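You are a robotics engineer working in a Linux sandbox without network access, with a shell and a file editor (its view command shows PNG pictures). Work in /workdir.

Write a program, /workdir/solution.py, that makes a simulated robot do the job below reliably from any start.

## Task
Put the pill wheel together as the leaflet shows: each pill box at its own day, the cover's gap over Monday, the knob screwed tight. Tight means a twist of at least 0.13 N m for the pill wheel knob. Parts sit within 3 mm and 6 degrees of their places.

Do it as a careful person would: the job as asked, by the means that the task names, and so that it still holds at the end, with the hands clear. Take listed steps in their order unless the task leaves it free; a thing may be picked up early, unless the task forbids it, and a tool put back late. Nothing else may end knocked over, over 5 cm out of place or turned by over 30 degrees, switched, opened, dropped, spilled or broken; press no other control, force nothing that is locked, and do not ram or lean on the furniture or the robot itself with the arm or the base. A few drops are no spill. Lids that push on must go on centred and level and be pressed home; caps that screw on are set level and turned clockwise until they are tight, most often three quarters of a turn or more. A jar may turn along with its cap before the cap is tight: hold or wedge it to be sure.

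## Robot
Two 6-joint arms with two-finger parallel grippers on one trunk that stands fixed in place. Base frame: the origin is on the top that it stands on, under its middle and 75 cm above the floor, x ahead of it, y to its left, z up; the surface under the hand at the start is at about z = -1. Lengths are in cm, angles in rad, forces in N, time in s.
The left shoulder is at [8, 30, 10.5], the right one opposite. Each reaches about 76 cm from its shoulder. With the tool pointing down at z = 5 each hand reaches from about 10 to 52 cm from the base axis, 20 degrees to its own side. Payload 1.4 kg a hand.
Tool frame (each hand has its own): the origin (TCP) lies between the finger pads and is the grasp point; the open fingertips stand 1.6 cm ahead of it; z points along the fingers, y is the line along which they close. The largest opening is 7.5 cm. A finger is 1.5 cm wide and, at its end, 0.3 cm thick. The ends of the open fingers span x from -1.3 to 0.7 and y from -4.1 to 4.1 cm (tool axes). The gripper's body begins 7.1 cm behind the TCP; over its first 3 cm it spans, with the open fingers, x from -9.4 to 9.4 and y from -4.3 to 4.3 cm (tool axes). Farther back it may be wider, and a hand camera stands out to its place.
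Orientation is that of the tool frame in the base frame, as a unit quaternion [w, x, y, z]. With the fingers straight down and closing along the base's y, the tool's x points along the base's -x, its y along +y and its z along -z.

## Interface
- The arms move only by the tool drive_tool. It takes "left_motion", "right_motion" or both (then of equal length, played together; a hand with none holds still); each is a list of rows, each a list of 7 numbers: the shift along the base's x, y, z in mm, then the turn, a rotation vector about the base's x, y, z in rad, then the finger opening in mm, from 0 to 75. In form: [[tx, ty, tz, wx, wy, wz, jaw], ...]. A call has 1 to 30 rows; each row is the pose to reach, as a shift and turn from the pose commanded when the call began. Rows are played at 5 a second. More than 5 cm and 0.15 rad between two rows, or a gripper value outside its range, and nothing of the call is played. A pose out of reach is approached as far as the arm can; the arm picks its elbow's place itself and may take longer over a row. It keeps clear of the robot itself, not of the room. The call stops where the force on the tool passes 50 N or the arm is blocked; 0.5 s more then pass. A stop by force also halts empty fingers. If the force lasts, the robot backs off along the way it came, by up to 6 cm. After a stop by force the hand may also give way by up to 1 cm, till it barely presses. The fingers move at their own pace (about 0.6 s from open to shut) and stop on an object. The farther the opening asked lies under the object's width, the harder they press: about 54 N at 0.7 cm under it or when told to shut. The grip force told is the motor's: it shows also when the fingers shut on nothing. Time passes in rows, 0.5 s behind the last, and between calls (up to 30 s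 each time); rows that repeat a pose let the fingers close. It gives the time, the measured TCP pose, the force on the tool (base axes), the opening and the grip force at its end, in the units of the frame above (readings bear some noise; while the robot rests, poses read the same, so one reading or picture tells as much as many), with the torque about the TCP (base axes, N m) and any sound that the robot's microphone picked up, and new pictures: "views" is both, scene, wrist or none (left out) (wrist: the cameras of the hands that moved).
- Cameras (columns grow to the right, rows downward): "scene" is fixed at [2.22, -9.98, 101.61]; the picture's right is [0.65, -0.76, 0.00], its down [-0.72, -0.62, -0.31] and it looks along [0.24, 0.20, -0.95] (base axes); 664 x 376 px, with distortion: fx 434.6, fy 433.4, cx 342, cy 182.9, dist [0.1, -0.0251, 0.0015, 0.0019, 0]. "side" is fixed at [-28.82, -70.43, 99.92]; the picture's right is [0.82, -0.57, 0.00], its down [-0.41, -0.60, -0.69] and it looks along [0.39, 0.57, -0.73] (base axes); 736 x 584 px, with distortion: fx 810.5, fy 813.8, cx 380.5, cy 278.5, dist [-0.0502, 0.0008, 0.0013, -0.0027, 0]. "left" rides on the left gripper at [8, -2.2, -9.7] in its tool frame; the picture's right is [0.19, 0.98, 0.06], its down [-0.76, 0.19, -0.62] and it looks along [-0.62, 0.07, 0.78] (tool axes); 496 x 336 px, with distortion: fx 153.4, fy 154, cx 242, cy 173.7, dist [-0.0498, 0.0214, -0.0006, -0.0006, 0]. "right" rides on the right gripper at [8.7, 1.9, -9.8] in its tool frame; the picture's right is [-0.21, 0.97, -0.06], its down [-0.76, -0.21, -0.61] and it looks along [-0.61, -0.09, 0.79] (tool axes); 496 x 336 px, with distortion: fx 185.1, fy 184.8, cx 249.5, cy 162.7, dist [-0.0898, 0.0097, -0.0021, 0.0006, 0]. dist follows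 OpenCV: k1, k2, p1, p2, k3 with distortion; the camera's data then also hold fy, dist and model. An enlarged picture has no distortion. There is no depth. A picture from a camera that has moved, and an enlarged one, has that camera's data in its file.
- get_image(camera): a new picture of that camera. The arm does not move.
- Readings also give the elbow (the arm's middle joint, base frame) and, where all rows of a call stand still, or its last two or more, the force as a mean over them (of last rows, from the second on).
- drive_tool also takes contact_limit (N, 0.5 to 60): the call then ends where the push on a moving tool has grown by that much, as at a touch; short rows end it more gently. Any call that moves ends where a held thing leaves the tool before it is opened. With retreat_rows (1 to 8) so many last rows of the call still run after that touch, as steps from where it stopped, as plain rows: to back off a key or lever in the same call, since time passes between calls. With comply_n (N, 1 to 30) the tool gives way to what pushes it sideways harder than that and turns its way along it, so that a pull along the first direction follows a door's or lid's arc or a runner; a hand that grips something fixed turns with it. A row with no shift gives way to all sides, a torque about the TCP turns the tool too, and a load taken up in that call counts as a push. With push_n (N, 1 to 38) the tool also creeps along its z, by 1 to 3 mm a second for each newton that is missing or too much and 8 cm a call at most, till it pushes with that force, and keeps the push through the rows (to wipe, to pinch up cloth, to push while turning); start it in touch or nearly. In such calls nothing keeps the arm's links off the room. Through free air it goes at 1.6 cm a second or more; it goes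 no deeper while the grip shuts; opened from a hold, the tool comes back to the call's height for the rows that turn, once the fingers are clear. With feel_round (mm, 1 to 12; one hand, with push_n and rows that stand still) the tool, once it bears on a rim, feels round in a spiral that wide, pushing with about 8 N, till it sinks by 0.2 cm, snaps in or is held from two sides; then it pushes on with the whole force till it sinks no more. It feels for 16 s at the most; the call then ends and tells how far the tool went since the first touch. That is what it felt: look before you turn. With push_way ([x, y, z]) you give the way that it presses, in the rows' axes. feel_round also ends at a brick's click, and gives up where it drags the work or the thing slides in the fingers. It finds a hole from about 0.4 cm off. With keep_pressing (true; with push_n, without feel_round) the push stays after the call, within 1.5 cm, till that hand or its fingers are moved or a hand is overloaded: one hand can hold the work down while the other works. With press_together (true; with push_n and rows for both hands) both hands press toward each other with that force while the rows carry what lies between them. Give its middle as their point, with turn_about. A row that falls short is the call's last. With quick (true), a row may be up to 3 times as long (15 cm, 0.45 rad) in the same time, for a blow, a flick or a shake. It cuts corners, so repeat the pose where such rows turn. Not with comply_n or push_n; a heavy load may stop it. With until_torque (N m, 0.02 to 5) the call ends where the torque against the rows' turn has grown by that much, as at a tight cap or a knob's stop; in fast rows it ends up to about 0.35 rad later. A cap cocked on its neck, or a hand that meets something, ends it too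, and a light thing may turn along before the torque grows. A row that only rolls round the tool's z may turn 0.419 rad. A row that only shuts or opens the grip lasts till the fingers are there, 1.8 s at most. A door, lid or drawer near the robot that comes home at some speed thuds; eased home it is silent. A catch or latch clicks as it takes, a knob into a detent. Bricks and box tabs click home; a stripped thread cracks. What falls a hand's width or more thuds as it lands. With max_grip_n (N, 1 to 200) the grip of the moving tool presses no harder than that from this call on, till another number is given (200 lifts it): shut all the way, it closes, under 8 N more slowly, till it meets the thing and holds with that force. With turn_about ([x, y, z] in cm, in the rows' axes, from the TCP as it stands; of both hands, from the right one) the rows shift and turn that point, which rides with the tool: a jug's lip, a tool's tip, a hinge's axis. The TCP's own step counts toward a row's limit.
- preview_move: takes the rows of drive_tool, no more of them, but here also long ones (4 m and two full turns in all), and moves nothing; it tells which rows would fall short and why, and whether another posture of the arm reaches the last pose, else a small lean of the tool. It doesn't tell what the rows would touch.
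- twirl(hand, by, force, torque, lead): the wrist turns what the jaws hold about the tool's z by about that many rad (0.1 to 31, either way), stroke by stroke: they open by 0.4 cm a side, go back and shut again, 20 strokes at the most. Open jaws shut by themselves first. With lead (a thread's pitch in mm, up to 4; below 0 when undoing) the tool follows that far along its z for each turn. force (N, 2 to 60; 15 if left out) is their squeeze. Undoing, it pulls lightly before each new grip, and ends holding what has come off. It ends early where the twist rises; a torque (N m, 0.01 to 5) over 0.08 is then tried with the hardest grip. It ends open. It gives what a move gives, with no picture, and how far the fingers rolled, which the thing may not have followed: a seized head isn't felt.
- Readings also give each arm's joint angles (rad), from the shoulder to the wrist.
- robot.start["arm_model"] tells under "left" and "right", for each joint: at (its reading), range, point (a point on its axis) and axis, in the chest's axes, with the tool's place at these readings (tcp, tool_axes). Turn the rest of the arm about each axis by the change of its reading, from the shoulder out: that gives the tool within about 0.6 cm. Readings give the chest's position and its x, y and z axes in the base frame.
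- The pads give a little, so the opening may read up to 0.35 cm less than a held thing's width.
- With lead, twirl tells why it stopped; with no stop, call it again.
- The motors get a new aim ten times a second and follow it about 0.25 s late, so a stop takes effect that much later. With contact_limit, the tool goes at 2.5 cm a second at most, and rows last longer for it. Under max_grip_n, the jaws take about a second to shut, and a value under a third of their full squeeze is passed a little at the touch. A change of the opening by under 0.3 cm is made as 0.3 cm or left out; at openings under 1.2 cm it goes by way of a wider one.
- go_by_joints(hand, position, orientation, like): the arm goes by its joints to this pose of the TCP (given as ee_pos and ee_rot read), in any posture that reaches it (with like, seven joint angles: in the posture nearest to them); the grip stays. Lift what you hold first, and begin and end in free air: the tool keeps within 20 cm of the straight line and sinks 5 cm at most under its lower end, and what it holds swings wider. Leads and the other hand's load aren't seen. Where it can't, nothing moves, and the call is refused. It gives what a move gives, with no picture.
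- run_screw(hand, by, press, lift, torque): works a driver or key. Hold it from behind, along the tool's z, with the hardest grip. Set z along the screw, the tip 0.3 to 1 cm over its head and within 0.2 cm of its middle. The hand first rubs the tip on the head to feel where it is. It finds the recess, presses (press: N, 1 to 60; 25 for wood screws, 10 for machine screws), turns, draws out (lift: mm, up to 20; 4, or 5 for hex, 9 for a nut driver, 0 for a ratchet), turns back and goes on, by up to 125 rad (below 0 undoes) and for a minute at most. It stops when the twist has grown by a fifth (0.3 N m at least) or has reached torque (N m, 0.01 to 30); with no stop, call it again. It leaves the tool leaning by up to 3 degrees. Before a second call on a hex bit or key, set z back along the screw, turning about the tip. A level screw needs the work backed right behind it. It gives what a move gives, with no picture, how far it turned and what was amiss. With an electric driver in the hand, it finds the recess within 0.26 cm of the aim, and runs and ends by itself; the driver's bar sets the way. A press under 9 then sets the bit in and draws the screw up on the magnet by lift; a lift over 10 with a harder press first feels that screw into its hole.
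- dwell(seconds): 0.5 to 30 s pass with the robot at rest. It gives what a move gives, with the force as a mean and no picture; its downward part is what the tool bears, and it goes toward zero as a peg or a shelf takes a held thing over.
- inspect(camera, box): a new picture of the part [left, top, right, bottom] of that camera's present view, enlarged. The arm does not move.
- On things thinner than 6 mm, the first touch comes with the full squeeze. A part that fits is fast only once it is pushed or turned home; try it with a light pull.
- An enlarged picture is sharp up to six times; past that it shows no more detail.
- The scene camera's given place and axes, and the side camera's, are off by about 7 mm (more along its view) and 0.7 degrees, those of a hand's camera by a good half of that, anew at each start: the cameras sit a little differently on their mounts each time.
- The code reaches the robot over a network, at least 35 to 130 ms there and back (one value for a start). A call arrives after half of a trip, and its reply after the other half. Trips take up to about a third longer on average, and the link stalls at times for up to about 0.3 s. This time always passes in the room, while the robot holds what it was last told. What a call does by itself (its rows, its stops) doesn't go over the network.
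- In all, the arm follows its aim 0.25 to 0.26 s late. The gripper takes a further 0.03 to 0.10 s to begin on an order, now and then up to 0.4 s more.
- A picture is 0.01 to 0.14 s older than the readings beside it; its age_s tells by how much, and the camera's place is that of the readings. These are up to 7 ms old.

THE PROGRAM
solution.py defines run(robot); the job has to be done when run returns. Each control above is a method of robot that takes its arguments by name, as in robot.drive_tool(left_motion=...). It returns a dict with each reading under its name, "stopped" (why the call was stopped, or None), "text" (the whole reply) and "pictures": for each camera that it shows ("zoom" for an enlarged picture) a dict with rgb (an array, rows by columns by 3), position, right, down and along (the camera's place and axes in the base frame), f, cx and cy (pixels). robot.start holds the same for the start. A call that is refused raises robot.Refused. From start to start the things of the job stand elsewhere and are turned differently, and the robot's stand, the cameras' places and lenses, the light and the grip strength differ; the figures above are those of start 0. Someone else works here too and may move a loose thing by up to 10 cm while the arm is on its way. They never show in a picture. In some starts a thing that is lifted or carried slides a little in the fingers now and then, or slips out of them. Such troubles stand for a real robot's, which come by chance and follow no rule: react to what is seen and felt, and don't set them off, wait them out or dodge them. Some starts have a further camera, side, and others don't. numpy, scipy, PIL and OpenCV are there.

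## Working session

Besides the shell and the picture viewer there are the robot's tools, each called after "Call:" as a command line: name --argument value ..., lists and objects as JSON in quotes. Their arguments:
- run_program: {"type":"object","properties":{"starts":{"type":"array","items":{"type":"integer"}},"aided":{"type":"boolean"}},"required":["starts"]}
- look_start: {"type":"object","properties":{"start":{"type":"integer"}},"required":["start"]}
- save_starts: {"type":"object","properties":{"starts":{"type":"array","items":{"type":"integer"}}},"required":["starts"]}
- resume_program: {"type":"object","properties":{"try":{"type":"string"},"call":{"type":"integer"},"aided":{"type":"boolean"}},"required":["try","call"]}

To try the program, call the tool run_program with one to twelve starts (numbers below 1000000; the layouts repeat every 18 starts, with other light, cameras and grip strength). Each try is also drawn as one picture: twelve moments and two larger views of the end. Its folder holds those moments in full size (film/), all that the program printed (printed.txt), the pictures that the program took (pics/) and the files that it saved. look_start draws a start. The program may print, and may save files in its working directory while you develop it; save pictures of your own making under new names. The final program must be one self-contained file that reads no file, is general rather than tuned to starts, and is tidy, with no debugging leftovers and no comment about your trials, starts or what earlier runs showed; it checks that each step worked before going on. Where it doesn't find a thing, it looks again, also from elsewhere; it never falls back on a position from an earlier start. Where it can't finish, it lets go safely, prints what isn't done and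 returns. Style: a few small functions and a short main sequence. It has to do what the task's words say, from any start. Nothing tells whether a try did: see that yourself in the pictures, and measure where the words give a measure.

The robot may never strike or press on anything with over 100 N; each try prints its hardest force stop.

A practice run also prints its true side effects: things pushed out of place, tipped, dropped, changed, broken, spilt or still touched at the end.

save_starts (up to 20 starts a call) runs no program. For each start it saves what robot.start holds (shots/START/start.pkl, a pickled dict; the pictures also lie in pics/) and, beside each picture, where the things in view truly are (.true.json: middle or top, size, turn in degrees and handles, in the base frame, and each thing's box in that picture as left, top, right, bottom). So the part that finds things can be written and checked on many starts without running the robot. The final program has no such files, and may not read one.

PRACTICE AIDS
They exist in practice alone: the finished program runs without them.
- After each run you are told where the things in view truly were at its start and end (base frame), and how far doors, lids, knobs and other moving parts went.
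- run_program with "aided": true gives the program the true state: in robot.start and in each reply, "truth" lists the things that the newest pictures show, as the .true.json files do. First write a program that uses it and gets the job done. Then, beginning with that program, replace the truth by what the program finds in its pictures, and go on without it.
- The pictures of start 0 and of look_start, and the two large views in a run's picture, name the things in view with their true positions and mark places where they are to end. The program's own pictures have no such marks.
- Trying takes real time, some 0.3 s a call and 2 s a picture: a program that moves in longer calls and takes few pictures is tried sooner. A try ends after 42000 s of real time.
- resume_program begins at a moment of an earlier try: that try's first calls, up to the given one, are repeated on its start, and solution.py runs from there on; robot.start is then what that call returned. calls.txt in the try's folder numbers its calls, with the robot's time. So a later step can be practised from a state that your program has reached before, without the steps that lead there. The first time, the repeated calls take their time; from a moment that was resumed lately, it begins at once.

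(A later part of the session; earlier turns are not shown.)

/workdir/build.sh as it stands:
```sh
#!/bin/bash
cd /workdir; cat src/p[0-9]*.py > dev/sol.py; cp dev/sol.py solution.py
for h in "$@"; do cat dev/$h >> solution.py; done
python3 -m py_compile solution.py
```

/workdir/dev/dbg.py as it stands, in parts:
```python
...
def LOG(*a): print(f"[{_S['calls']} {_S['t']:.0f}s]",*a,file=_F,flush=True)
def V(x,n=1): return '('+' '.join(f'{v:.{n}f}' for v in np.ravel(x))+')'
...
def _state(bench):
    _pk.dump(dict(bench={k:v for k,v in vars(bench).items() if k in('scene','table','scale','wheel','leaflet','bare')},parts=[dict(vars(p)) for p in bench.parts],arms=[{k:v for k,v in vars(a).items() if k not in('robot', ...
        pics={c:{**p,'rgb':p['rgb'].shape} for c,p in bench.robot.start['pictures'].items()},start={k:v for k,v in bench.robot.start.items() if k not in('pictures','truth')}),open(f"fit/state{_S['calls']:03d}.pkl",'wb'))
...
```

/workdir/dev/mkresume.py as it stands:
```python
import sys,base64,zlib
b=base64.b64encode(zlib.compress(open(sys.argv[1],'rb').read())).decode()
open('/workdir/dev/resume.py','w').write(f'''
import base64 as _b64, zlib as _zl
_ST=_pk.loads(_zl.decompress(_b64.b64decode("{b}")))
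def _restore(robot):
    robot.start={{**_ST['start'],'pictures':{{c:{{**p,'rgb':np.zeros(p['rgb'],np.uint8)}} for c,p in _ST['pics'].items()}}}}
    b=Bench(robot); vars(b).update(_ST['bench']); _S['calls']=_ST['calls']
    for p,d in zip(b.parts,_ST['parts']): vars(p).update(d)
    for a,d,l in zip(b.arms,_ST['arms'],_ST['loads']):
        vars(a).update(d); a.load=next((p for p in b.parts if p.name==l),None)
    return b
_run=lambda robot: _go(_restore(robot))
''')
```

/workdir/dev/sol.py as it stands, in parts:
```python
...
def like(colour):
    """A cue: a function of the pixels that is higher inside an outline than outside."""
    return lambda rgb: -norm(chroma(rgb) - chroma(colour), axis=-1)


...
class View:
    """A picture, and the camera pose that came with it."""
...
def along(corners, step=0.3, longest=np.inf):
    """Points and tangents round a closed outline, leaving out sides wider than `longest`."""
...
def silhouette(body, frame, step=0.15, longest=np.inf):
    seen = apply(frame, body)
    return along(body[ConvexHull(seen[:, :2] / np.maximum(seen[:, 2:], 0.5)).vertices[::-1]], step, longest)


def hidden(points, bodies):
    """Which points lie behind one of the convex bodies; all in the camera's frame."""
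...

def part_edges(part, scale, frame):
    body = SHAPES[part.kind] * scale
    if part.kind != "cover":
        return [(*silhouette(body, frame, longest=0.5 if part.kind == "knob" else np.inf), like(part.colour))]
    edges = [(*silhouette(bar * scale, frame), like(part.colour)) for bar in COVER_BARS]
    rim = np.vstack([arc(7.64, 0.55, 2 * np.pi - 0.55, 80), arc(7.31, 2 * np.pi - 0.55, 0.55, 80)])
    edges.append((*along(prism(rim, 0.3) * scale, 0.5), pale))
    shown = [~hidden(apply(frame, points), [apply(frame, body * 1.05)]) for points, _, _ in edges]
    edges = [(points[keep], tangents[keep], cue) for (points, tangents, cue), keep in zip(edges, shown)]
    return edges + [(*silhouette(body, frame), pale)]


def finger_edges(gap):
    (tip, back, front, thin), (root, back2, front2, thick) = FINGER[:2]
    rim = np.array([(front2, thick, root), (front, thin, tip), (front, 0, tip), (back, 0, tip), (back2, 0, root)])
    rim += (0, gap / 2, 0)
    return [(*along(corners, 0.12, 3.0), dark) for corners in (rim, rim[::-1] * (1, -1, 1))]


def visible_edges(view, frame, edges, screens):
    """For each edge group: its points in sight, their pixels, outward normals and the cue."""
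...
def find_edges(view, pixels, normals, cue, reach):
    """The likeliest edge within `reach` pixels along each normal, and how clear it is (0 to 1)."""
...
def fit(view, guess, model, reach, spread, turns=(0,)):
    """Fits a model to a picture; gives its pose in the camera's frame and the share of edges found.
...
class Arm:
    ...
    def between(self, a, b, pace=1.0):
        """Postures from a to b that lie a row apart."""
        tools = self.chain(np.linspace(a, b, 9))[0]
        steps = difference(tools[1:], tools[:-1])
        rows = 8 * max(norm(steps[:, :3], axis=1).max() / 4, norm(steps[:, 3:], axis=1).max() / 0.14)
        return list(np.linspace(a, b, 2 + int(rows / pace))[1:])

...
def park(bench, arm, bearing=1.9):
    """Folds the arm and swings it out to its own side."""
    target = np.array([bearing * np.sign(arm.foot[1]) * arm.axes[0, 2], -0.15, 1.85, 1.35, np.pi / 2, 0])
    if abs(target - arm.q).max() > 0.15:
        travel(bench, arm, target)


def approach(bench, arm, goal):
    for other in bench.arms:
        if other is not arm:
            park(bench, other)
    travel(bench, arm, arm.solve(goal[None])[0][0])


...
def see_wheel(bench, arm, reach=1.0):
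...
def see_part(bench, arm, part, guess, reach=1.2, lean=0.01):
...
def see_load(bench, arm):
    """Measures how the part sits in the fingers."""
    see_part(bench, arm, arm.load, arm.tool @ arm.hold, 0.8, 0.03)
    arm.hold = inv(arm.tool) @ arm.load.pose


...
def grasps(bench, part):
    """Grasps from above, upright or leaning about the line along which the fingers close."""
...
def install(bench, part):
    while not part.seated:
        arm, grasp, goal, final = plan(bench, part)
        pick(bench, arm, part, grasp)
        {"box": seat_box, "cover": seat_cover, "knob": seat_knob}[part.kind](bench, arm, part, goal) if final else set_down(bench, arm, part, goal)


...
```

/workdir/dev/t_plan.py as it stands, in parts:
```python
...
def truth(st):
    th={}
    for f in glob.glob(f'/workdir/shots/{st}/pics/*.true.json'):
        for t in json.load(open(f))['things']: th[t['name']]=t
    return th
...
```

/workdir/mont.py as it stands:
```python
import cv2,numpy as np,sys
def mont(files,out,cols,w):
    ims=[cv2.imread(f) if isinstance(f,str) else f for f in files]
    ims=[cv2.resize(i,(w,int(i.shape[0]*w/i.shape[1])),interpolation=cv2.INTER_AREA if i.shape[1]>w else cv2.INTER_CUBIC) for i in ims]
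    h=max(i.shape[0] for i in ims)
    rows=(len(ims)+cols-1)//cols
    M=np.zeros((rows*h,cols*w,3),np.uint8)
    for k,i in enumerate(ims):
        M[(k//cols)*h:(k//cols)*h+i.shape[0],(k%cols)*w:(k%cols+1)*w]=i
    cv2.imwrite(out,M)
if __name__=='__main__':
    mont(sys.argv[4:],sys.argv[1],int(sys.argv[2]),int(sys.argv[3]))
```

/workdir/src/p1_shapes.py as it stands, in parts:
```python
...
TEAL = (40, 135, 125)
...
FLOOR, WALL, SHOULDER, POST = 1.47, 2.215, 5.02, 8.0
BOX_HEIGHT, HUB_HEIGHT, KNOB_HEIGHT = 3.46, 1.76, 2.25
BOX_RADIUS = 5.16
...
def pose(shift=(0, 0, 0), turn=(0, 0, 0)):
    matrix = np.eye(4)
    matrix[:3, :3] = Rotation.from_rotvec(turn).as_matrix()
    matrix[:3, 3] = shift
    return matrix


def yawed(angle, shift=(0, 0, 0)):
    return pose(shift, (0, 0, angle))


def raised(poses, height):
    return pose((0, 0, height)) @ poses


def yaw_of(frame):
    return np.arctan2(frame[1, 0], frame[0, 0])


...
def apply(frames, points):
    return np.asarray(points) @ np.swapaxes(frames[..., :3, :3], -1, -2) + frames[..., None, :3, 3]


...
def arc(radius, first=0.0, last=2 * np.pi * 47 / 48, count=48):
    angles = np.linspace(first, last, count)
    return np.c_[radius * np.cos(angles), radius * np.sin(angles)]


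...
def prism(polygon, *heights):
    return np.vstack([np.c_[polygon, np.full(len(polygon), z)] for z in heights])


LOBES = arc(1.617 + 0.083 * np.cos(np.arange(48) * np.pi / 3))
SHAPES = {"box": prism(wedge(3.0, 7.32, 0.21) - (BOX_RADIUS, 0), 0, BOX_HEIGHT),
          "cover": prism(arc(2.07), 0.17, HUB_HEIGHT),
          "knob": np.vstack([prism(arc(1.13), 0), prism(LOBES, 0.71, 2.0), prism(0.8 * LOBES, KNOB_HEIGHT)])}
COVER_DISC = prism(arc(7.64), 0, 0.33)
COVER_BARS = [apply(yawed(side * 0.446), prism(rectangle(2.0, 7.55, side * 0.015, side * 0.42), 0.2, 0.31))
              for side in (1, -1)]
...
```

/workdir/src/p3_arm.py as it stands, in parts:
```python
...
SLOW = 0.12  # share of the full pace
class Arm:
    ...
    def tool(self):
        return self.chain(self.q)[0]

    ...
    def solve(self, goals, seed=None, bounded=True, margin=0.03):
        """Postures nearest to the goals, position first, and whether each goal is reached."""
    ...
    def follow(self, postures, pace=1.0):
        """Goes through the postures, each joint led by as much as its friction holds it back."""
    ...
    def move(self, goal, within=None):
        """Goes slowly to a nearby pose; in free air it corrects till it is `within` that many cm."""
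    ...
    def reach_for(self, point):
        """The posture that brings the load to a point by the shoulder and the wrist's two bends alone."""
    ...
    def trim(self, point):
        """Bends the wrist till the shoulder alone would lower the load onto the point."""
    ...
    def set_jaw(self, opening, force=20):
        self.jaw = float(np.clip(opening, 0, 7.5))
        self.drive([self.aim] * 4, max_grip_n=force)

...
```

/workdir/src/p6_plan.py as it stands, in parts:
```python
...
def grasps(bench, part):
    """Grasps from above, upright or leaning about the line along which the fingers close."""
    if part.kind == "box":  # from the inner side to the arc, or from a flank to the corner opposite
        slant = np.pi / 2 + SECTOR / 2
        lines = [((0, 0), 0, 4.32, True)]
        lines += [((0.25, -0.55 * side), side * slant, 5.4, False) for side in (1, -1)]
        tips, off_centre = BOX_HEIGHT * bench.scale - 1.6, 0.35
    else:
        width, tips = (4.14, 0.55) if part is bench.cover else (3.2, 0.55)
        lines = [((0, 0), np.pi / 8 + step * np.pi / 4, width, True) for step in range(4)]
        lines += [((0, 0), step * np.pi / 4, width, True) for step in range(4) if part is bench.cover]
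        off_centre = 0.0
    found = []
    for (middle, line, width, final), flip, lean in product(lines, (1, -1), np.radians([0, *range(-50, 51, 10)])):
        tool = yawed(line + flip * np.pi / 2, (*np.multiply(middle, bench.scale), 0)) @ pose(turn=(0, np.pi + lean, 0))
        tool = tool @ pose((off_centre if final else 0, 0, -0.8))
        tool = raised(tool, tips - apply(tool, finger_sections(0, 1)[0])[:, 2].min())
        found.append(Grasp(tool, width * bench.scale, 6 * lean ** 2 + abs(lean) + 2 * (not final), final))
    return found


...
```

View /workdir/v/a.jpg

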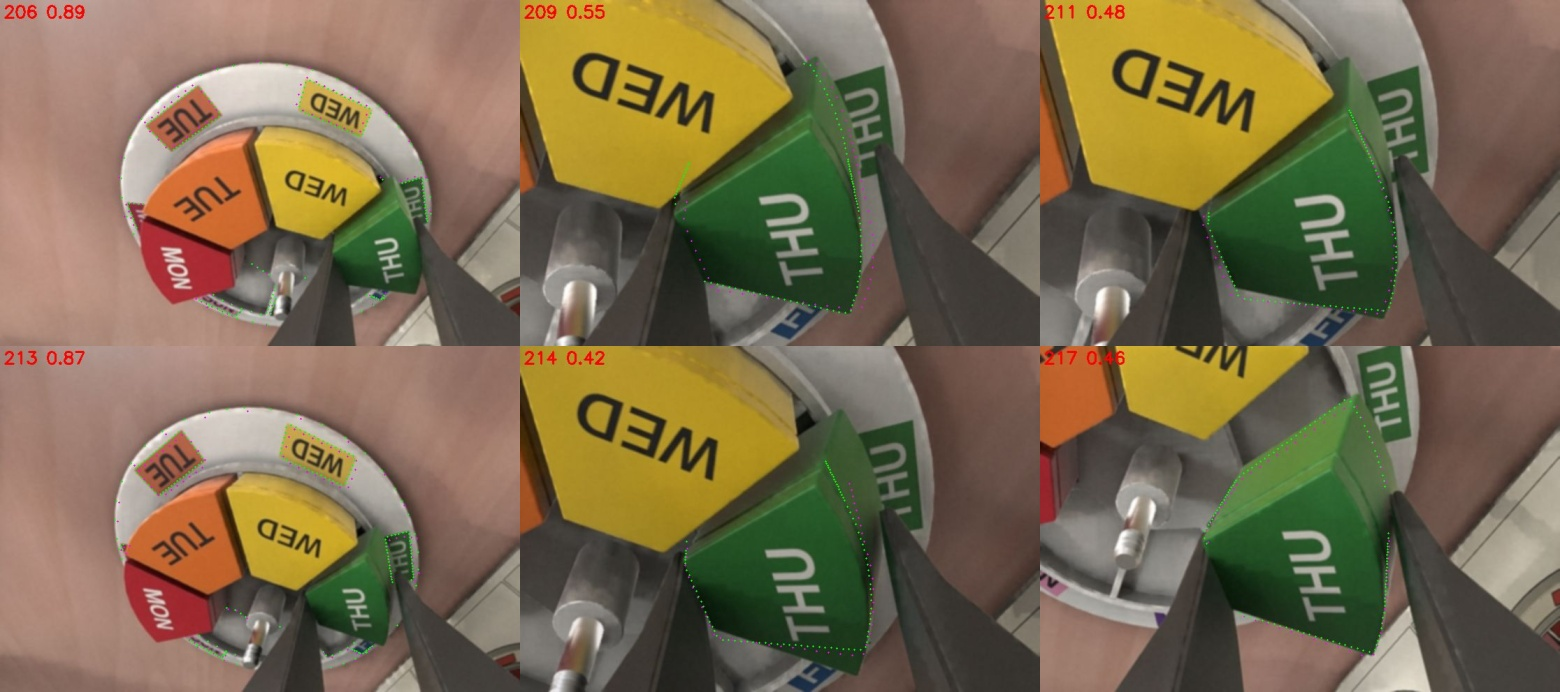

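```bash
cd /workdir && R=runs/017_start9; python3 mont.py v/a.jpg 3 520 $R/fit/{379,384,391,394,395,413}.jpg
```

```text
(no output)
```

View /workdir/v/a.jpg

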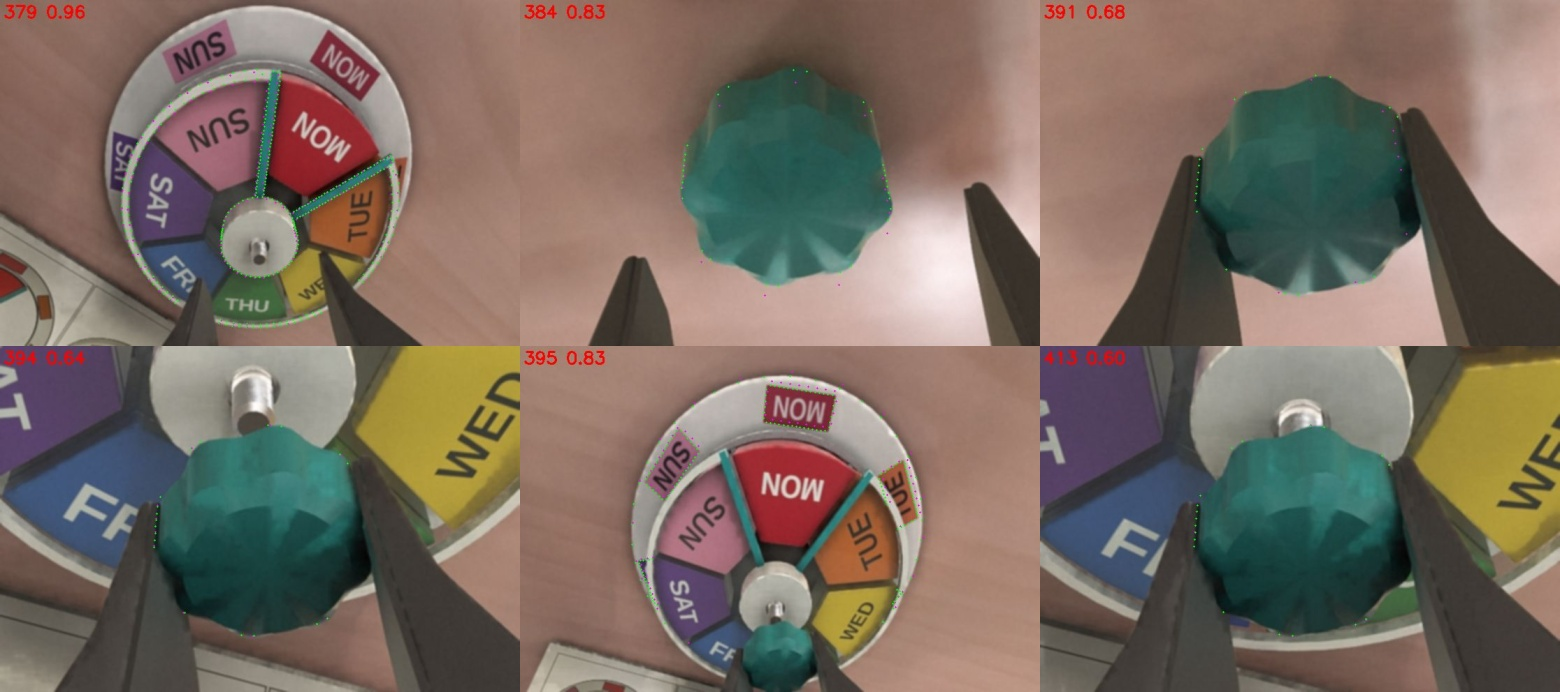

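```bash
cd /workdir && R=runs/017_start9; ls $R/pics | tail -34 | tr '\n' ' '; cd dev; python3 -c "
from t_plan import *
for st in (9,0,1,2,4,5,6,7):
    t=truth(st); s=t['pill wheel base']['size'][0]/19.6
    print(st,round(s,3),np.round(np.array(t['pill wheel knob']['size'])/s,2),np.round(np.array(t['pill wheel base']['size'])/s,2),np.round(np.array(t['pill wheel cover']['size'])/s,2))
print(t['pill wheel knob'])"
```

```text
425_zoom.json 425_zoom.png 427_zoom.json 427_zoom.png 430_zoom.json 430_zoom.png 438_zoom.json 438_zoom.png 441_zoom.json 441_zoom.png 442_zoom.json 442_zoom.png 444_zoom.json 444_zoom.png 445_zoom.json 445_zoom.png 455_zoom.json 455_zoom.png 461_zoom.json 461_zoom.png 462_zoom.json 462_zoom.png 465_zoom.json 465_zoom.png 466_zoom.json 466_zoom.png 472_zoom.json 472_zoom.png 478_zoom.json 478_zoom.png 479_zoom.json 479_zoom.png 482_zoom.json 482_zoom.png 9 0.908 [3.41 3.41 2.31] [19.6  19.6   8.37] [14.53 15.31  1.76]
0 1.0 [3.4 3.4 2.3] [19.6 19.6  8.4] [14.5 15.3  1.8]
1 0.908 [3.41 3.41 2.31] [19.6  19.6   8.48] [14.53 15.31  1.76]
2 0.929 [3.45 3.45 2.26] [19.6 19.6  8.4] [14.54 15.29  1.72]
4 0.944 [3.39 3.39 2.22] [19.6  19.6   8.37] [14.51 15.26  1.8 ]
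5 1.036 [3.38 3.38 2.32] [19.6 19.6  8.4] [14.58 15.26  1.74]
6 0.918 [3.38 3.38 2.29] [19.6  19.6   8.38] [14.48 15.24  1.74]
7 0.934 [3.43 3.43 2.25] [19.6  19.6   8.46] [14.46 15.21  1.71]
{'name': 'pill wheel knob', 'centre': [16.2, 34.9, 0.2], 'size': [3.2, 3.2, 2.1], 'yaw': -141.0, 'tilt': 0, 'foot_top_z': [-0.9, 1.3]}
```

```bash
cd /workdir && R=runs/017_start9; python3 - <<'EOF'
import cv2,numpy as np
R='/workdir/runs/017_start9/pics/'
ims=[cv2.imread(R+f'{n}_zoom.png') for n in (430,438)]
print(ims[0].shape)
o=[cv2.resize((255*(i/255.)**.6).astype(np.uint8)[int(i.shape[0]*.12):int(i.shape[0]*.92),int(i.shape[1]*.24):int(i.shape[1]*.79)],(720,700),interpolation=cv2.INTER_CUBIC) for i in ims]
cv2.imwrite('/workdir/v/a.jpg',np.hstack(o))
EOF
```

```text
(331, 496, 3)
```

View /workdir/v/a.jpg

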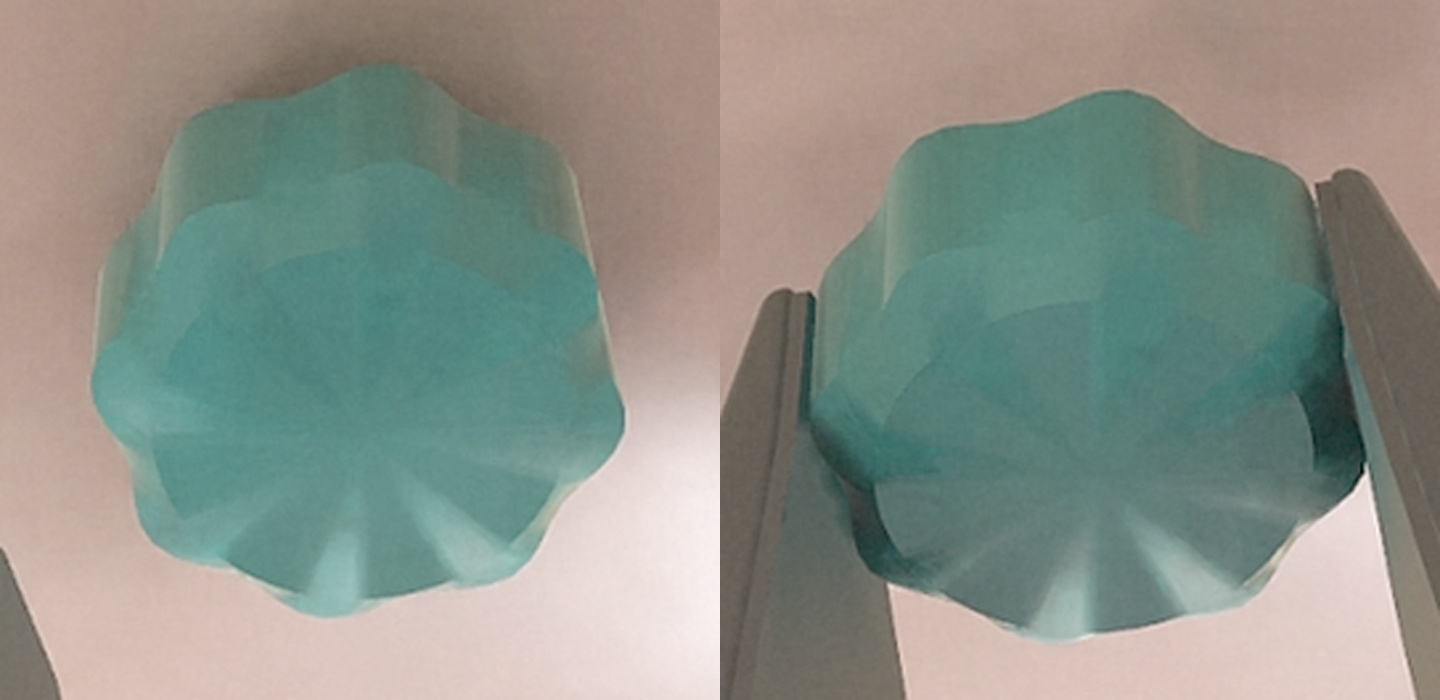

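```bash
cd /workdir && python3 - <<'EOF'
p='src/p1_shapes.py'; s=open(p).read()
s=s.replace("LOBES = arc(1.617 + 0.083 * np.cos(np.arange(48) * np.pi / 3))","LOBES = [prism(arc(1.7 + 0.085 * np.cos(np.arange(48) * np.pi / 3)), z) for z in (0.71, 2.0)]")
s=s.replace("prism(LOBES, 0.71, 2.0), prism(0.8 * LOBES, KNOB_HEIGHT)","*LOBES, prism(arc(1.36), KNOB_HEIGHT)").replace("1.76, 2.25","1.76, 2.28")
open(p,'w').write(s)
p='src/p2_vision.py'; s=open(p).read()
old=s[s.index('def part_edges'):s.index('def finger_edges')]
new='''def box_edges(scale, frame, colour):
    return [(*silhouette(SHAPES["box"] * scale, frame), like(colour))]


def cover_edges(scale, frame, colour):
    hub = SHAPES["cover"] * scale
    edges = [(*silhouette(bar * scale, frame), like(colour)) for bar in COVER_BARS]
    rim = np.vstack([arc(7.64, 0.55, 2 * np.pi - 0.55, 80), arc(7.31, 2 * np.pi - 0.55, 0.55, 80)])
    edges.append((*along(prism(rim, 0.3) * scale, 0.5), pale))
    shown = [~hidden(apply(frame, points), [apply(frame, hub * 1.05)]) for points, _, _ in edges]
    edges = [(points[keep], tangents[keep], cue) for (points, tangents, cue), keep in zip(edges, shown)]
    return edges + [(*silhouette(hub, frame), pale)]


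def knob_edges(scale, frame, colour):
    """The lobes' lower rim on the near side, their upper rim on the far side, and the upright edges between."""
    cue, eye = like(colour), inv(frame)[:2, 3]
    points, tangents = silhouette(SHAPES["knob"] * scale, frame)
    upright = abs(tangents[:, 2]) > 0.99
    edges = [(points[upright], tangents[upright], cue)]
    for rim, side, least in zip(LOBES, (1, -1), (0.7, 0.1)):
        points, tangents = along(rim * scale, 0.1)
        keep = side * points[:, :2] @ eye > least * norm(eye) * norm(points[:, :2], axis=1)
        edges.append((points[keep], tangents[keep], cue))
    return edges


def part_edges(part, scale, frame):
    return {"box": box_edges, "cover": cover_edges, "knob": knob_edges}[part.kind](scale, frame, part.colour)


'''
open(p,'w').write(s.replace(old,new))
EOF
./build.sh; cd dev; cat > lp.py <<'EOF'
from sol import *
import json,pickle
def load(f):
    j=json.load(open(f+'.json')); j['rgb']=cv2.imread(f+'.png')[...,::-1]; return j
def draw(view,frames,model,k=1.5):
    im=cv2.resize(view.rgb[...,::-1].clip(0,255).astype(np.uint8),None,fx=k,fy=k)
    for T in frames:
        for _,px,_,_ in visible_edges(view,T,*model(T)):
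            for u in px: cv2.circle(im,tuple(int(round(x)) for x in (u+.5)*k-.5),1,(0,255,255),-1)
    return im
EOF
cat > t_knob.py <<'EOF'
from lp import *
import sol
R='../runs/017_start9/'; st=pickle.load(open(R+'fit/state379.pkl','rb')); s=st['bench']['scale']
print(json.load(open(R+'pics/430_zoom.json')))
data=[]
for n in (427,430,438):
    v=View(load(R+f'pics/{n}_zoom')); g=inv(v.pose)@raised(st['parts'][8]['pose'],1.5*(n==438))
    m=(like(TEAL)(v.rgb)>-.45); ys,xs=np.nonzero(m); c=np.array([xs.mean(),ys.mean()]); z=v.focal*1.75*s/np.sqrt(m.sum()/np.pi)
    g[:3,3]=np.r_[(c-v.centre)/v.focal,1]*z-g[:3,2]*1.3
    model=lambda f:(knob_edges(s,f,TEAL),[])
    f,sh=fit(v,g,model,1,(1,1,1,.03,.03,.2),np.arange(-2,3)*np.pi/20); print(n,sh,f[:3,3]); data.append((v,f))
    cv2.imwrite(f'../v/k{n}.jpg',draw(v,[f],model))
for amp in(.07,.085,.1):
  for z0 in(.5,.6,.7,.8):
    sol.LOBES[:]=[prism(arc(1.7+amp*np.cos(np.arange(48)*np.pi/3)),z) for z in (z0,2.0)]
    sol.SHAPES['knob']=np.vstack([prism(arc(1.13),0),*sol.LOBES,prism(arc(1.36),2.28)]); o=[]
    for v,g in data:
        f,sh=fit(v,g,model,.3,(1,1,1,.01,.01,.2))
        e=np.concatenate([((find_edges(v,px,nr,cue,5)[0]-px)*nr).sum(1) for _,px,nr,cue in visible_edges(v,f,*model(f))]); o+=[np.abs(e).clip(0,2).mean(),norm(f[:3,3])]
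    print(amp,z0,np.round(o,2))
EOF
python3 t_knob.py; cd ..; python3 mont.py v/a.jpg 3 520 v/k4*.jpg
```

```text
{'position': [36.72, 12.78, 13.34], 'right': [-0.3346, -0.9418, 0.0311], 'down': [-0.6828, 0.265, 0.6808], 'along': [-0.6494, 0.2065, -0.7318], 'f': 935.2, 'cx': 207.2, 'cy': 322.5, 'age_s': 0.022}
427 0.4305555555555556 [ 0.67742564 -4.79638642 19.47201006]
430 0.4520547945205479 [ 1.00128359 -3.44262761 19.09032905]
438 0.29577464788732394 [ 0.58237098 -2.50236849 20.77123213]
0.07 0.5 [ 0.76 18.07  1.22 19.66  1.29 20.55]
0.07 0.6 [ 0.81 17.93  1.27 19.44  1.38 20.58]
0.07 0.7 [ 1.35 20.12  1.29 19.41  1.38 20.16]
0.07 0.8 [ 1.31 20.26  1.24 19.16  1.37 20.47]
0.085 0.5 [ 0.72 18.12  1.24 19.75  1.32 20.68]
0.085 0.6 [ 0.65 17.95  1.28 19.58  1.3  20.55]
0.085 0.7 [ 1.31 20.09  1.32 19.41  1.4  20.85]
0.085 0.8 [ 1.34 20.14  1.18 19.18  1.3  20.57]
0.1 0.5 [ 0.7  18.15  1.39 19.88  1.31 20.82]
0.1 0.6 [ 0.56 17.98  1.31 19.64  1.3  20.5 ]
0.1 0.7 [ 1.31 19.85  1.36 19.43  1.32 20.56]
0.1 0.8 [ 1.31 20.16  1.26 19.23  1.28 20.68]
```

```bash
cd /workdir/dev && python3 - <<'EOF'
s=open('t_knob.py').read()
s=s.replace("f,sh=fit(v,g,model,1,(1,1,1,.03,.03,.2),np.arange(-2,3)*np.pi/20);","f,sh=max((fit(v,pose(g[:3,3]*(k-1))@g,model,1,(1,1,1,.02,.02,.2),np.arange(-2,3)*np.pi/20) for k in (.7,.75,.8,.85,.9,.95)),key=lambda r:r[1]);")
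open('t_knob.py','w').write(s)
EOF
python3 t_knob.py | tail -15; cd ..; python3 mont.py v/a.jpg 3 520 v/k4*.jpg
```

```text
427 0.8591549295774648 [ 0.57300033 -4.51536529 17.22062861]
430 0.8309859154929577 [ 0.71360471 -3.26282694 16.143471  ]
438 0.8732394366197183 [ 0.97312251 -1.54286295 14.07984872]
0.07 0.5 [ 0.68 18.06  0.7  16.73  0.94 14.5 ]
0.07 0.6 [ 0.66 17.92  0.76 16.62  0.85 14.34]
0.07 0.7 [ 0.69 17.78  0.88 16.48  0.83 14.22]
0.07 0.8 [ 0.81 17.69  1.02 16.37  0.8  14.04]
0.085 0.5 [ 0.64 18.13  0.61 16.78  0.86 14.54]
0.085 0.6 [ 0.53 17.95  0.67 16.64  0.71 14.4 ]
0.085 0.7 [ 0.56 17.83  0.75 16.51  0.78 14.23]
0.085 0.8 [ 0.75 17.71  0.93 16.38  0.79 14.09]
0.1 0.5 [ 0.63 18.15  0.61 16.83  0.79 14.58]
0.1 0.6 [ 0.48 17.99  0.67 16.67  0.67 14.44]
0.1 0.7 [ 0.58 17.88  0.72 16.53  0.73 14.22]
0.1 0.8 [ 0.77 17.75  0.92 16.4   0.89 14.11]
```

```bash
cd /workdir && sed -i 's/1.7 + 0.085 \* np.cos/1.7 + 0.1 * np.cos/; s/for z in (0.71, 2.0)/for z in (0.62, 2.0)/' src/p1_shapes.py && sed -i 's/else (3.2, 0.55)/else (3.4, 0.55)/' src/p6_plan.py && cat > dev/e1.py <<'EOF'
def seat_knob(bench, arm, knob, goal):
    seat = bench.seat(knob) @ yawed(yaw_of(inv(bench.wheel) @ goal))
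    mouth=(POST - SHOULDER - HUB_HEIGHT) * bench.scale
    approach(bench, arm, bench.wheel @ raised(seat, 2.8) @ inv(arm.hold))
    see_load(bench, arm); see_wheel(bench, arm, 2.0)
    arm.move(bench.wheel @ raised(seat, mouth + 0.5) @ inv(arm.hold), within=0.25)
    see_load(bench, arm)
    way = apply(seat, prism(np.zeros((1,2)), mouth, mouth - 0.5, mouth - 0.85))
    for _ in range(2):
        see_wheel(bench, arm); arm.trim(apply(bench.wheel, way)[0])
    over = arm.q
    entered, inside = (arm.reach_for(point) for point in apply(bench.wheel, way[1:]))
    arm.follow([over + (entered - over) * (0, 1, 0, 0, 0, 0), inside], SLOW / 2)
    see_load(bench, arm); see_wheel(bench, arm); _state(bench)
    for a in(.5,1,1.5):
        z=(inv(bench.wheel@seat)@knob.pose)[2,3]
        goals=np.array([bench.wheel@raised(seat,z-.3)@yawed(-t)@inv(arm.hold) for t in np.linspace(a-.5,a,5)[1:]])
        arm.follow(arm.solve(goals,arm.q)[0]); LOG('turned',a,arm.reply['right_torque'],arm.reply['right_wrist_force'],V((arm.aim-arm.reading)*1000))
        see_load(bench, arm); see_wheel(bench, arm)
    _state(bench)
    knob.seated = True
def _go(b):
    for part in b.parts: install(b,part)
EOF
python3 dev/mkresume.py runs/017_start9/fit/state379.pkl; ./build.sh dbg.py resume.py e1.py; sed -n '1p;379p' runs/017_start9/calls.txt; wc -l runs/017_start9/calls.txt
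```

```text
1 5.2 s drive_tool
379 482.9 s inspect
434 runs/017_start9/calls.txt
```

Call:
resume_program --try "017_start9" --call 379

```text
start 9: the program ran to its end; ended at 522 s after 32 calls; force stops 0; side effects: pw knob is still touched; picture: runs/018_start9/film.png
truly, at the start (base frame, cm): pill wheel base middle [37.5, -11.9, 3.3], turned -83.0 degrees; monday pill box middle [34.3, 0.1, 1.1], turned 172.0 degrees; tuesday pill box middle [33.9, 15.5, 1.1], turned -74.0 degrees; wednesday pill box middle [38.0, -27.6, 1.1], turned 142.0 degrees; thursday pill box middle [26.4, -31.3, 1.1], turned 89.0 degrees; friday pill box middle [39.9, -44.6, 1.1], turned -75.0 degrees; saturday pill box middle [41.9, 5.4, 1.1], turned -10.0 degrees; sunday pill box middle [19.9, -1.7, 1.1], turned 88.0 degrees; pill wheel cover middle [21.4, -47.3, 0.3], turned 54.0 degrees; pill wheel knob middle [27.8, 15.1, 0.5], turned 131.0 degrees; coaster middle [62.5, 27.3, -0.3], turned -71.0 degrees; pill wheel leaflet middle [60.3, -8.6, 12.7], turned -97.0 degrees; medicine box middle [61.7, -55.9, 0.7], turned -102.0 degrees
truly, at the end (base frame, cm): pill wheel base middle [37.4, -11.9, 3.3], turned -83.0 degrees; monday pill box middle [32.7, -12.4, 2.7], turned -174.0 degrees; tuesday pill box middle [34.1, -8.6, 2.7], turned 135.0 degrees; wednesday pill box middle [37.9, -7.2, 2.7], turned 84.0 degrees; thursday pill box middle [41.4, -9.4, 2.7], turned 33.0 degrees; friday pill box middle [41.9, -13.3, 2.7], turned -19.0 degrees; saturday pill box middle [39.0, -16.3, 2.7], turned -70.0 degrees; sunday pill box middle [34.9, -15.9, 2.7], turned -122.0 degrees; pill wheel cover middle [37.8, -11.8, 5.2], turned -173.0 degrees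; pill wheel knob middle [37.4, -11.9, 7.8], turned 79.0 degrees; pill wheel leaflet middle [60.3, -8.6, 12.7], turned -97.0 degrees
```

```bash
cd /workdir && cat $(ls -d runs/* | tail -1)/log.txt | sed 's/^\[\([0-9]*\) [0-9]*s\] */\1 /' | cut -c1-140
```

```text
379 PLAN knob right from (27.8 15.1 -0.5) lean (0) w (3.1) to (38.1 -11.5 8.0) True
381 see kno 0.93 d (4.1 5.9 -2.6 0.2 -0.0 22.9) z (-0.26)
383 see kno 0.89 d (0.4 0.8 0.4 0.2 0.0 0.2) z (-0.22)
387 see kno 0.85 d (-1.5 -6.1 0.3 0.1 0.4 2.7) z (1.06)
387 picked gap 2.95 grip 19.1 hold (-1.7 -0.1 -1.6 -0.1 2.6 -11.1)
389 see kno 0.85 d (-0.1 -0.1 0.0 -0.5 0.3 -0.2) seat (-0.3 3.5 25.9 0.3 -0.1 -0.6)
390 wheel 0.82 d (0.6 0.2 -0.6 0.0 0.0 -0.1) load (0.4 3.6 26.5 0.4 -0.1 -0.6)
392 see kno 0.76 d (-0.0 0.1 0.1 0.4 -0.1 0.1) seat (0.9 1.1 13.7 -0.3 -0.0 0.2)
393 wheel 0.82 d (-0.9 1.7 -0.2 0.0 -0.1 0.4) load (0.0 2.9 13.9 -0.3 -0.2 -0.2)
397 wheel 0.83 d (1.0 -1.4 0.4 0.1 0.1 -0.4) load (0.8 -1.8 14.1 -1.6 -0.4 -0.1)
401 see kno 0.72 d (-0.0 0.3 0.5 0.9 -0.6 1.1) seat (-0.9 -0.8 6.0 -1.5 -0.3 1.0)
402 wheel 0.86 d (-0.3 -0.1 -0.4 -0.1 -0.1 -0.0) load (-1.3 -0.6 6.4 -1.6 -0.4 1.1)
403 turned 0.5 [0.32, -0.02, 0.05] [6.7, 2.0, 2.3] (-2.8 -18.0 9.7 -2.7 16.2 21.9)
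404 see kno 0.57 d (-0.5 0.1 1.0 -0.1 -0.3 0.2) seat (-1.2 1.0 7.4 -0.6 0.9 -28.0)
405 wheel 0.96 d (0.4 -1.0 0.2 -0.2 -0.0 -0.1) load (-0.9 0.2 7.3 -0.7 0.8 -28.0)
406 turned 1 [0.28, -0.1, 0.05] [6.4, 1.7, 1.7] (-5.5 -27.4 22.6 -17.4 12.8 18.7)
407 see kno 0.65 d (0.4 -0.7 -1.4 0.2 0.4 0.1) seat (-1.1 1.6 5.8 -0.1 -0.3 -56.8)
408 wheel 0.89 d (0.4 0.0 0.3 -0.1 -0.2 0.1) load (-1.0 1.7 5.6 -0.1 -0.6 -56.9)
409 turned 1.5 [-0.06, 0.03, 0.07] [6.2, 2.8, 1.9] (1.2 -24.6 18.6 -17.4 -5.4 18.9)
410 see kno 0.74 d (0.1 -0.4 -0.4 -0.3 0.1 0.3) seat (0.0 2.2 4.9 0.4 0.4 -85.2)
411 wheel 0.95 d (-0.5 0.7 -0.4 0.6 0.3 0.0) load (-0.1 2.2 5.3 0.7 1.0 -85.2)
411 END real 244
```

```bash
cd /workdir && sed -i 's/1.7 + 0.1 \* np.cos/1.68 + 0.1 * np.cos/' src/p1_shapes.py && cat > dev/e1.py <<'EOF'
def _go(b):
    arm=b.arms[1]; knob=b.knob; seat=b.seat(knob)
    g=next(g for g in grasps(b,knob)); 
    y0=yaw_of(inv(b.wheel)@arm.tool@inv(g.pose))+np.pi/2; z=.7
    P=lambda ts,z:np.array([b.wheel@raised(seat,z)@yawed(y0-t)@g.pose for t in ts])
    for k in range(16):
        arm.load=None; arm.set_jaw(g.width+1.2)
        arm.follow(arm.solve(P(np.linspace(np.pi/2,0,13),z),arm.q)[0])
        arm.move(P([0],z)[0],.2)
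        w=b.wheel; see_wheel(b,arm); see_part(b,arm,knob,b.wheel@raised(seat,z)@yawed(y0),.6); z=(inv(b.wheel@seat)@knob.pose)[2,3]
        LOG('STROKE',k,'z',V(z*10),'wheel turned',V(np.degrees(yaw_of(inv(w)@b.wheel))),[(t['centre'][2],t['yaw']) for t in map(_S['truth'].get,('pill wheel knob','pill wheel cover','pill wheel base'))]); _state(b)
        if abs(yaw_of(inv(w)@b.wheel))>.03 or _S.get('end'): break
        arm.set_jaw(0); o=[arm.gap]
        for a in np.arange(1,11)*np.pi/20:
            arm.follow(arm.solve(P([a-np.pi/40,a],z-.4),arm.q)[0]); l=(arm.aim-arm.reading)[5]; o+=[(arm.reply['right_torque'][2],round(l*1000))]
            if l>.045: _S['end']=1; break
        LOG('TQ',*o)
EOF
python3 dev/mkresume.py runs/018_start9/fit/state411.pkl; ./build.sh dbg.py resume.py e1.py
```

```text
(no output)
```

Call:
resume_program --try "018_start9" --call 411 --aided true

```text
start 9: the program ran to its end; ended at 912 s after 260 calls; force stops 0; side effects: pw knob is still touched; picture: runs/019_start9/film.png
truly, at the start (base frame, cm): pill wheel base middle [37.5, -11.9, 3.3], turned -83.0 degrees; monday pill box middle [34.3, 0.1, 1.1], turned 172.0 degrees; tuesday pill box middle [33.9, 15.5, 1.1], turned -74.0 degrees; wednesday pill box middle [38.0, -27.6, 1.1], turned 142.0 degrees; thursday pill box middle [26.4, -31.3, 1.1], turned 89.0 degrees; friday pill box middle [39.9, -44.6, 1.1], turned -75.0 degrees; saturday pill box middle [41.9, 5.4, 1.1], turned -10.0 degrees; sunday pill box middle [19.9, -1.7, 1.1], turned 88.0 degrees; pill wheel cover middle [21.4, -47.3, 0.3], turned 54.0 degrees; pill wheel knob middle [27.8, 15.1, 0.5], turned 131.0 degrees; coaster middle [62.5, 27.3, -0.3], turned -71.0 degrees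; pill wheel leaflet middle [60.3, -8.6, 12.7], turned -97.0 degrees; medicine box middle [61.7, -55.9, 0.7], turned -102.0 degrees
truly, at the end (base frame, cm): pill wheel base middle [37.4, -11.9, 3.3], turned -83.0 degrees; monday pill box middle [32.7, -12.5, 2.7], turned -174.0 degrees; tuesday pill box middle [34.1, -8.6, 2.7], turned 135.0 degrees; wednesday pill box middle [37.9, -7.3, 2.7], turned 84.0 degrees; thursday pill box middle [41.4, -9.4, 2.7], turned 33.0 degrees; friday pill box middle [41.9, -13.4, 2.7], turned -19.0 degrees; saturday pill box middle [39.0, -16.3, 2.7], turned -70.0 degrees; sunday pill box middle [34.9, -15.9, 2.7], turned -122.0 degrees; pill wheel cover middle [37.8, -11.9, 5.2], turned -173.0 degrees; pill wheel knob middle [37.4, -11.9, 7.4], turned 90.0 degrees; pill wheel leaflet middle [60.3, -8.6, 12.7], turned -97.0 degrees
```

```bash
cd /workdir && grep -E 'STROKE|TQ|SET|!!|END|Error' $(ls -d runs/* | tail -1)/log.txt | sed 's/^\[\([0-9]*\) [0-9]*s\] */\1 /' | cut -c1-160
```

```text
416 STROKE 0 z (6.3) wheel turned (0.1) [(7.8, 79.0), (5.2, -173.0), (3.3, -83.0)]
427 TQ 2.92 (0.09, 17) (0.1, 15) (0.06, 14) (0.06, 14) (0.05, 18) (0.06, 17) (0.07, 25) (0.04, 23) (0.01, 23) (0.09, 18)
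432 STROKE 1 z (5.8) wheel turned (-0.1) [(7.8, -7.0), (5.2, -173.0), (3.3, -83.0)]
443 TQ 2.88 (0.08, 16) (0.09, 14) (0.05, 13) (0.11, 17) (0.06, 19) (0.05, 16) (0.06, 19) (0.09, 19) (0.1, 15) (0.09, 19)
448 STROKE 2 z (5.6) wheel turned (0.2) [(7.8, -92.0), (5.2, -173.0), (3.3, -83.0)]
459 TQ 2.81 (0.07, 20) (0.07, 23) (0.07, 18) (0.09, 15) (0.06, 20) (0.07, 19) (0.06, 25) (0.06, 16) (0.09, 20) (0.08, 20)
464 STROKE 3 z (5.2) wheel turned (0.0) [(7.7, 179.0), (5.2, -173.0), (3.3, -83.0)]
475 TQ 2.81 (0.07, 19) (0.04, 12) (0.04, 11) (0.08, 16) (0.06, 18) (0.04, 16) (0.08, 14) (0.06, 20) (0.09, 18) (0.06, 20)
480 STROKE 4 z (4.9) wheel turned (-0.1) [(7.7, 90.0), (5.2, -173.0), (3.3, -83.0)]
491 TQ 2.84 (0.06, 18) (0.09, 14) (0.09, 22) (0.03, 17) (0.04, 19) (0.04, 19) (0.05, 18) (0.06, 15) (0.09, 11) (0.07, 22)
497 STROKE 5 z (4.4) wheel turned (-0.0) [(7.7, 0.0), (5.2, -173.0), (3.3, -83.0)]
508 TQ 2.81 (0.04, 20) (0.08, 20) (0.1, 10) (0.05, 15) (0.06, 19) (0.08, 13) (0.09, 6) (0.12, 15) (0.08, 21) (0.08, 14)
513 STROKE 6 z (4.4) wheel turned (0.1) [(7.7, -90.0), (5.2, -173.0), (3.3, -83.0)]
524 TQ 2.84 (0.08, 15) (0.06, 21) (0.06, 17) (0.12, 13) (0.07, 19) (0.07, 16) (0.06, 20) (0.06, 16) (0.06, 14) (0.1, 21)
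532 STROKE 7 z (4.1) wheel turned (-0.1) [(7.6, 180.0), (5.2, -173.0), (3.3, -83.0)]
543 TQ 2.84 (0.07, 17) (0.03, 17) (0.11, 19) (0.07, 13) (0.1, 12) (0.08, 16) (0.07, 12) (0.07, 20) (0.07, 16) (0.09, 15)
548 STROKE 8 z (3.6) wheel turned (-0.2) [(7.6, 89.0), (5.2, -173.0), (3.3, -83.0)]
559 TQ 2.84 (0.09, 16) (0.07, 16) (0.08, 15) (0.09, 12) (0.09, 13) (0.09, 18) (0.07, 20) (0.06, 17) (0.07, 22) (0.04, 21)
564 STROKE 9 z (3.6) wheel turned (0.0) [(7.6, -1.0), (5.2, -173.0), (3.3, -83.0)]
575 TQ 2.84 (0.06, 20) (0.06, 18) (0.06, 18) (0.06, 17) (0.08, 21) (0.11, 22) (0.07, 18) (0.06, 23) (0.05, 18) (0.07, 25)
580 STROKE 10 z (3.3) wheel turned (0.3) [(7.5, -91.0), (5.2, -173.0), (3.3, -83.0)]
591 TQ 2.84 (0.04, 22) (0.07, 21) (0.03, 16) (0.1, 23) (0.09, 19) (0.07, 25) (0.06, 27) (0.04, 25) (0.05, 23) (0.1, 24)
596 STROKE 11 z (2.7) wheel turned (-0.3) [(7.5, -180.0), (5.2, -173.0), (3.3, -83.0)]
607 TQ 2.84 (0.07, 18) (0.08, 11) (0.04, 15) (0.07, 12) (0.07, 18) (0.05, 18) (0.07, 29) (0.03, 24) (0.07, 11) (0.07, 14)
612 STROKE 12 z (2.7) wheel turned (0.4) [(7.5, 89.0), (5.2, -173.0), (3.3, -83.0)]
623 TQ 2.84 (0.03, 25) (0.05, 25) (0.04, 23) (0.07, 30) (0.07, 21) (0.05, 23) (0.05, 12) (0.06, 22) (0.06, 24) (0.06, 27)
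628 STROKE 13 z (2.1) wheel turned (-0.2) [(7.5, 0.0), (5.2, -173.0), (3.3, -83.0)]
639 TQ 2.84 (0.13, 19) (0.09, 20) (0.07, 21) (0.08, 19) (0.07, 18) (0.11, 26) (0.1, 21) (0.07, 21) (0.03, 13) (0.09, 19)
644 STROKE 14 z (1.7) wheel turned (0.0) [(7.4, -90.0), (5.2, -173.0), (3.3, -83.0)]
655 TQ 2.84 (0.07, 20) (0.09, 18) (0.06, 20) (0.09, 19) (0.03, 24) (0.1, 25) (0.09, 13) (0.09, 23) (0.08, 17) (0.07, 20)
660 STROKE 15 z (1.6) wheel turned (-0.2) [(7.4, 180.0), (5.2, -173.0), (3.3, -83.0)]
671 TQ 2.84 (0.07, 20) (0.08, 21) (0.05, 20) (0.14, 17) (0.11, 17) (0.09, 21) (0.06, 22) (0.09, 14) (0.07, 20) (0.05, 28)
671 END real 662
```

```bash
cd /workdir; python3 - <<'EOF'
s=open('/workdir/dev/e1.py').read()
s=s.replace("+np.pi/2; z=.7","; z=.2").replace("        arm.follow(arm.solve(P(np.linspace(np.pi/2,0,13),z),arm.q)[0])","        if k: arm.follow(arm.solve(P(np.linspace(a,0,13),z),arm.q)[0])")
s=s.replace("if l>.045: _S['end']=1; break","if arm.reply['right_torque'][2]>.3: _S['end']=1; break")
s=s.replace("        LOG('TQ',*o)","        LOG('TQ',*o,arm.reply['right_wrist_force'])\n    arm.move(raised(arm.tool,4)); park(b,arm)")
open('/workdir/dev/e1.py','w').write(s)
EOF
python3 dev/mkresume.py runs/019_start9/fit/state660.pkl; ./build.sh dbg.py resume.py e1.py
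```

```text
(no output)
```

Call:
resume_program --try "019_start9" --call 660 --aided true

```text
start 9: the program ran to its end; ended at 1168 s after 181 calls; force stops 0; side effects: none; picture: runs/020_start9/film.png
truly, at the start (base frame, cm): pill wheel base middle [37.5, -11.9, 3.3], turned -83.0 degrees; monday pill box middle [34.3, 0.1, 1.1], turned 172.0 degrees; tuesday pill box middle [33.9, 15.5, 1.1], turned -74.0 degrees; wednesday pill box middle [38.0, -27.6, 1.1], turned 142.0 degrees; thursday pill box middle [26.4, -31.3, 1.1], turned 89.0 degrees; friday pill box middle [39.9, -44.6, 1.1], turned -75.0 degrees; saturday pill box middle [41.9, 5.4, 1.1], turned -10.0 degrees; sunday pill box middle [19.9, -1.7, 1.1], turned 88.0 degrees; pill wheel cover middle [21.4, -47.3, 0.3], turned 54.0 degrees; pill wheel knob middle [27.8, 15.1, 0.5], turned 131.0 degrees; coaster middle [62.5, 27.3, -0.3], turned -71.0 degrees; pill wheel leaflet middle [60.3, -8.6, 12.7], turned -97.0 degrees; medicine box middle [61.7, -55.9, 0.7], turned -102.0 degrees
truly, at the end (base frame, cm): pill wheel base middle [37.3, -11.9, 3.3], turned -86.0 degrees; monday pill box middle [32.6, -12.3, 2.7], turned -176.0 degrees; tuesday pill box middle [34.1, -8.4, 2.7], turned 133.0 degrees; wednesday pill box middle [37.9, -7.2, 2.7], turned 81.0 degrees; thursday pill box middle [41.3, -9.6, 2.7], turned 31.0 degrees; friday pill box middle [41.7, -13.5, 2.7], turned -21.0 degrees; saturday pill box middle [38.6, -16.3, 2.7], turned -73.0 degrees; sunday pill box middle [34.6, -15.7, 2.7], turned -124.0 degrees; pill wheel cover middle [37.7, -11.8, 5.2], turned -175.0 degrees; pill wheel knob middle [37.3, -11.9, 7.1], turned -4.0 degrees
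```

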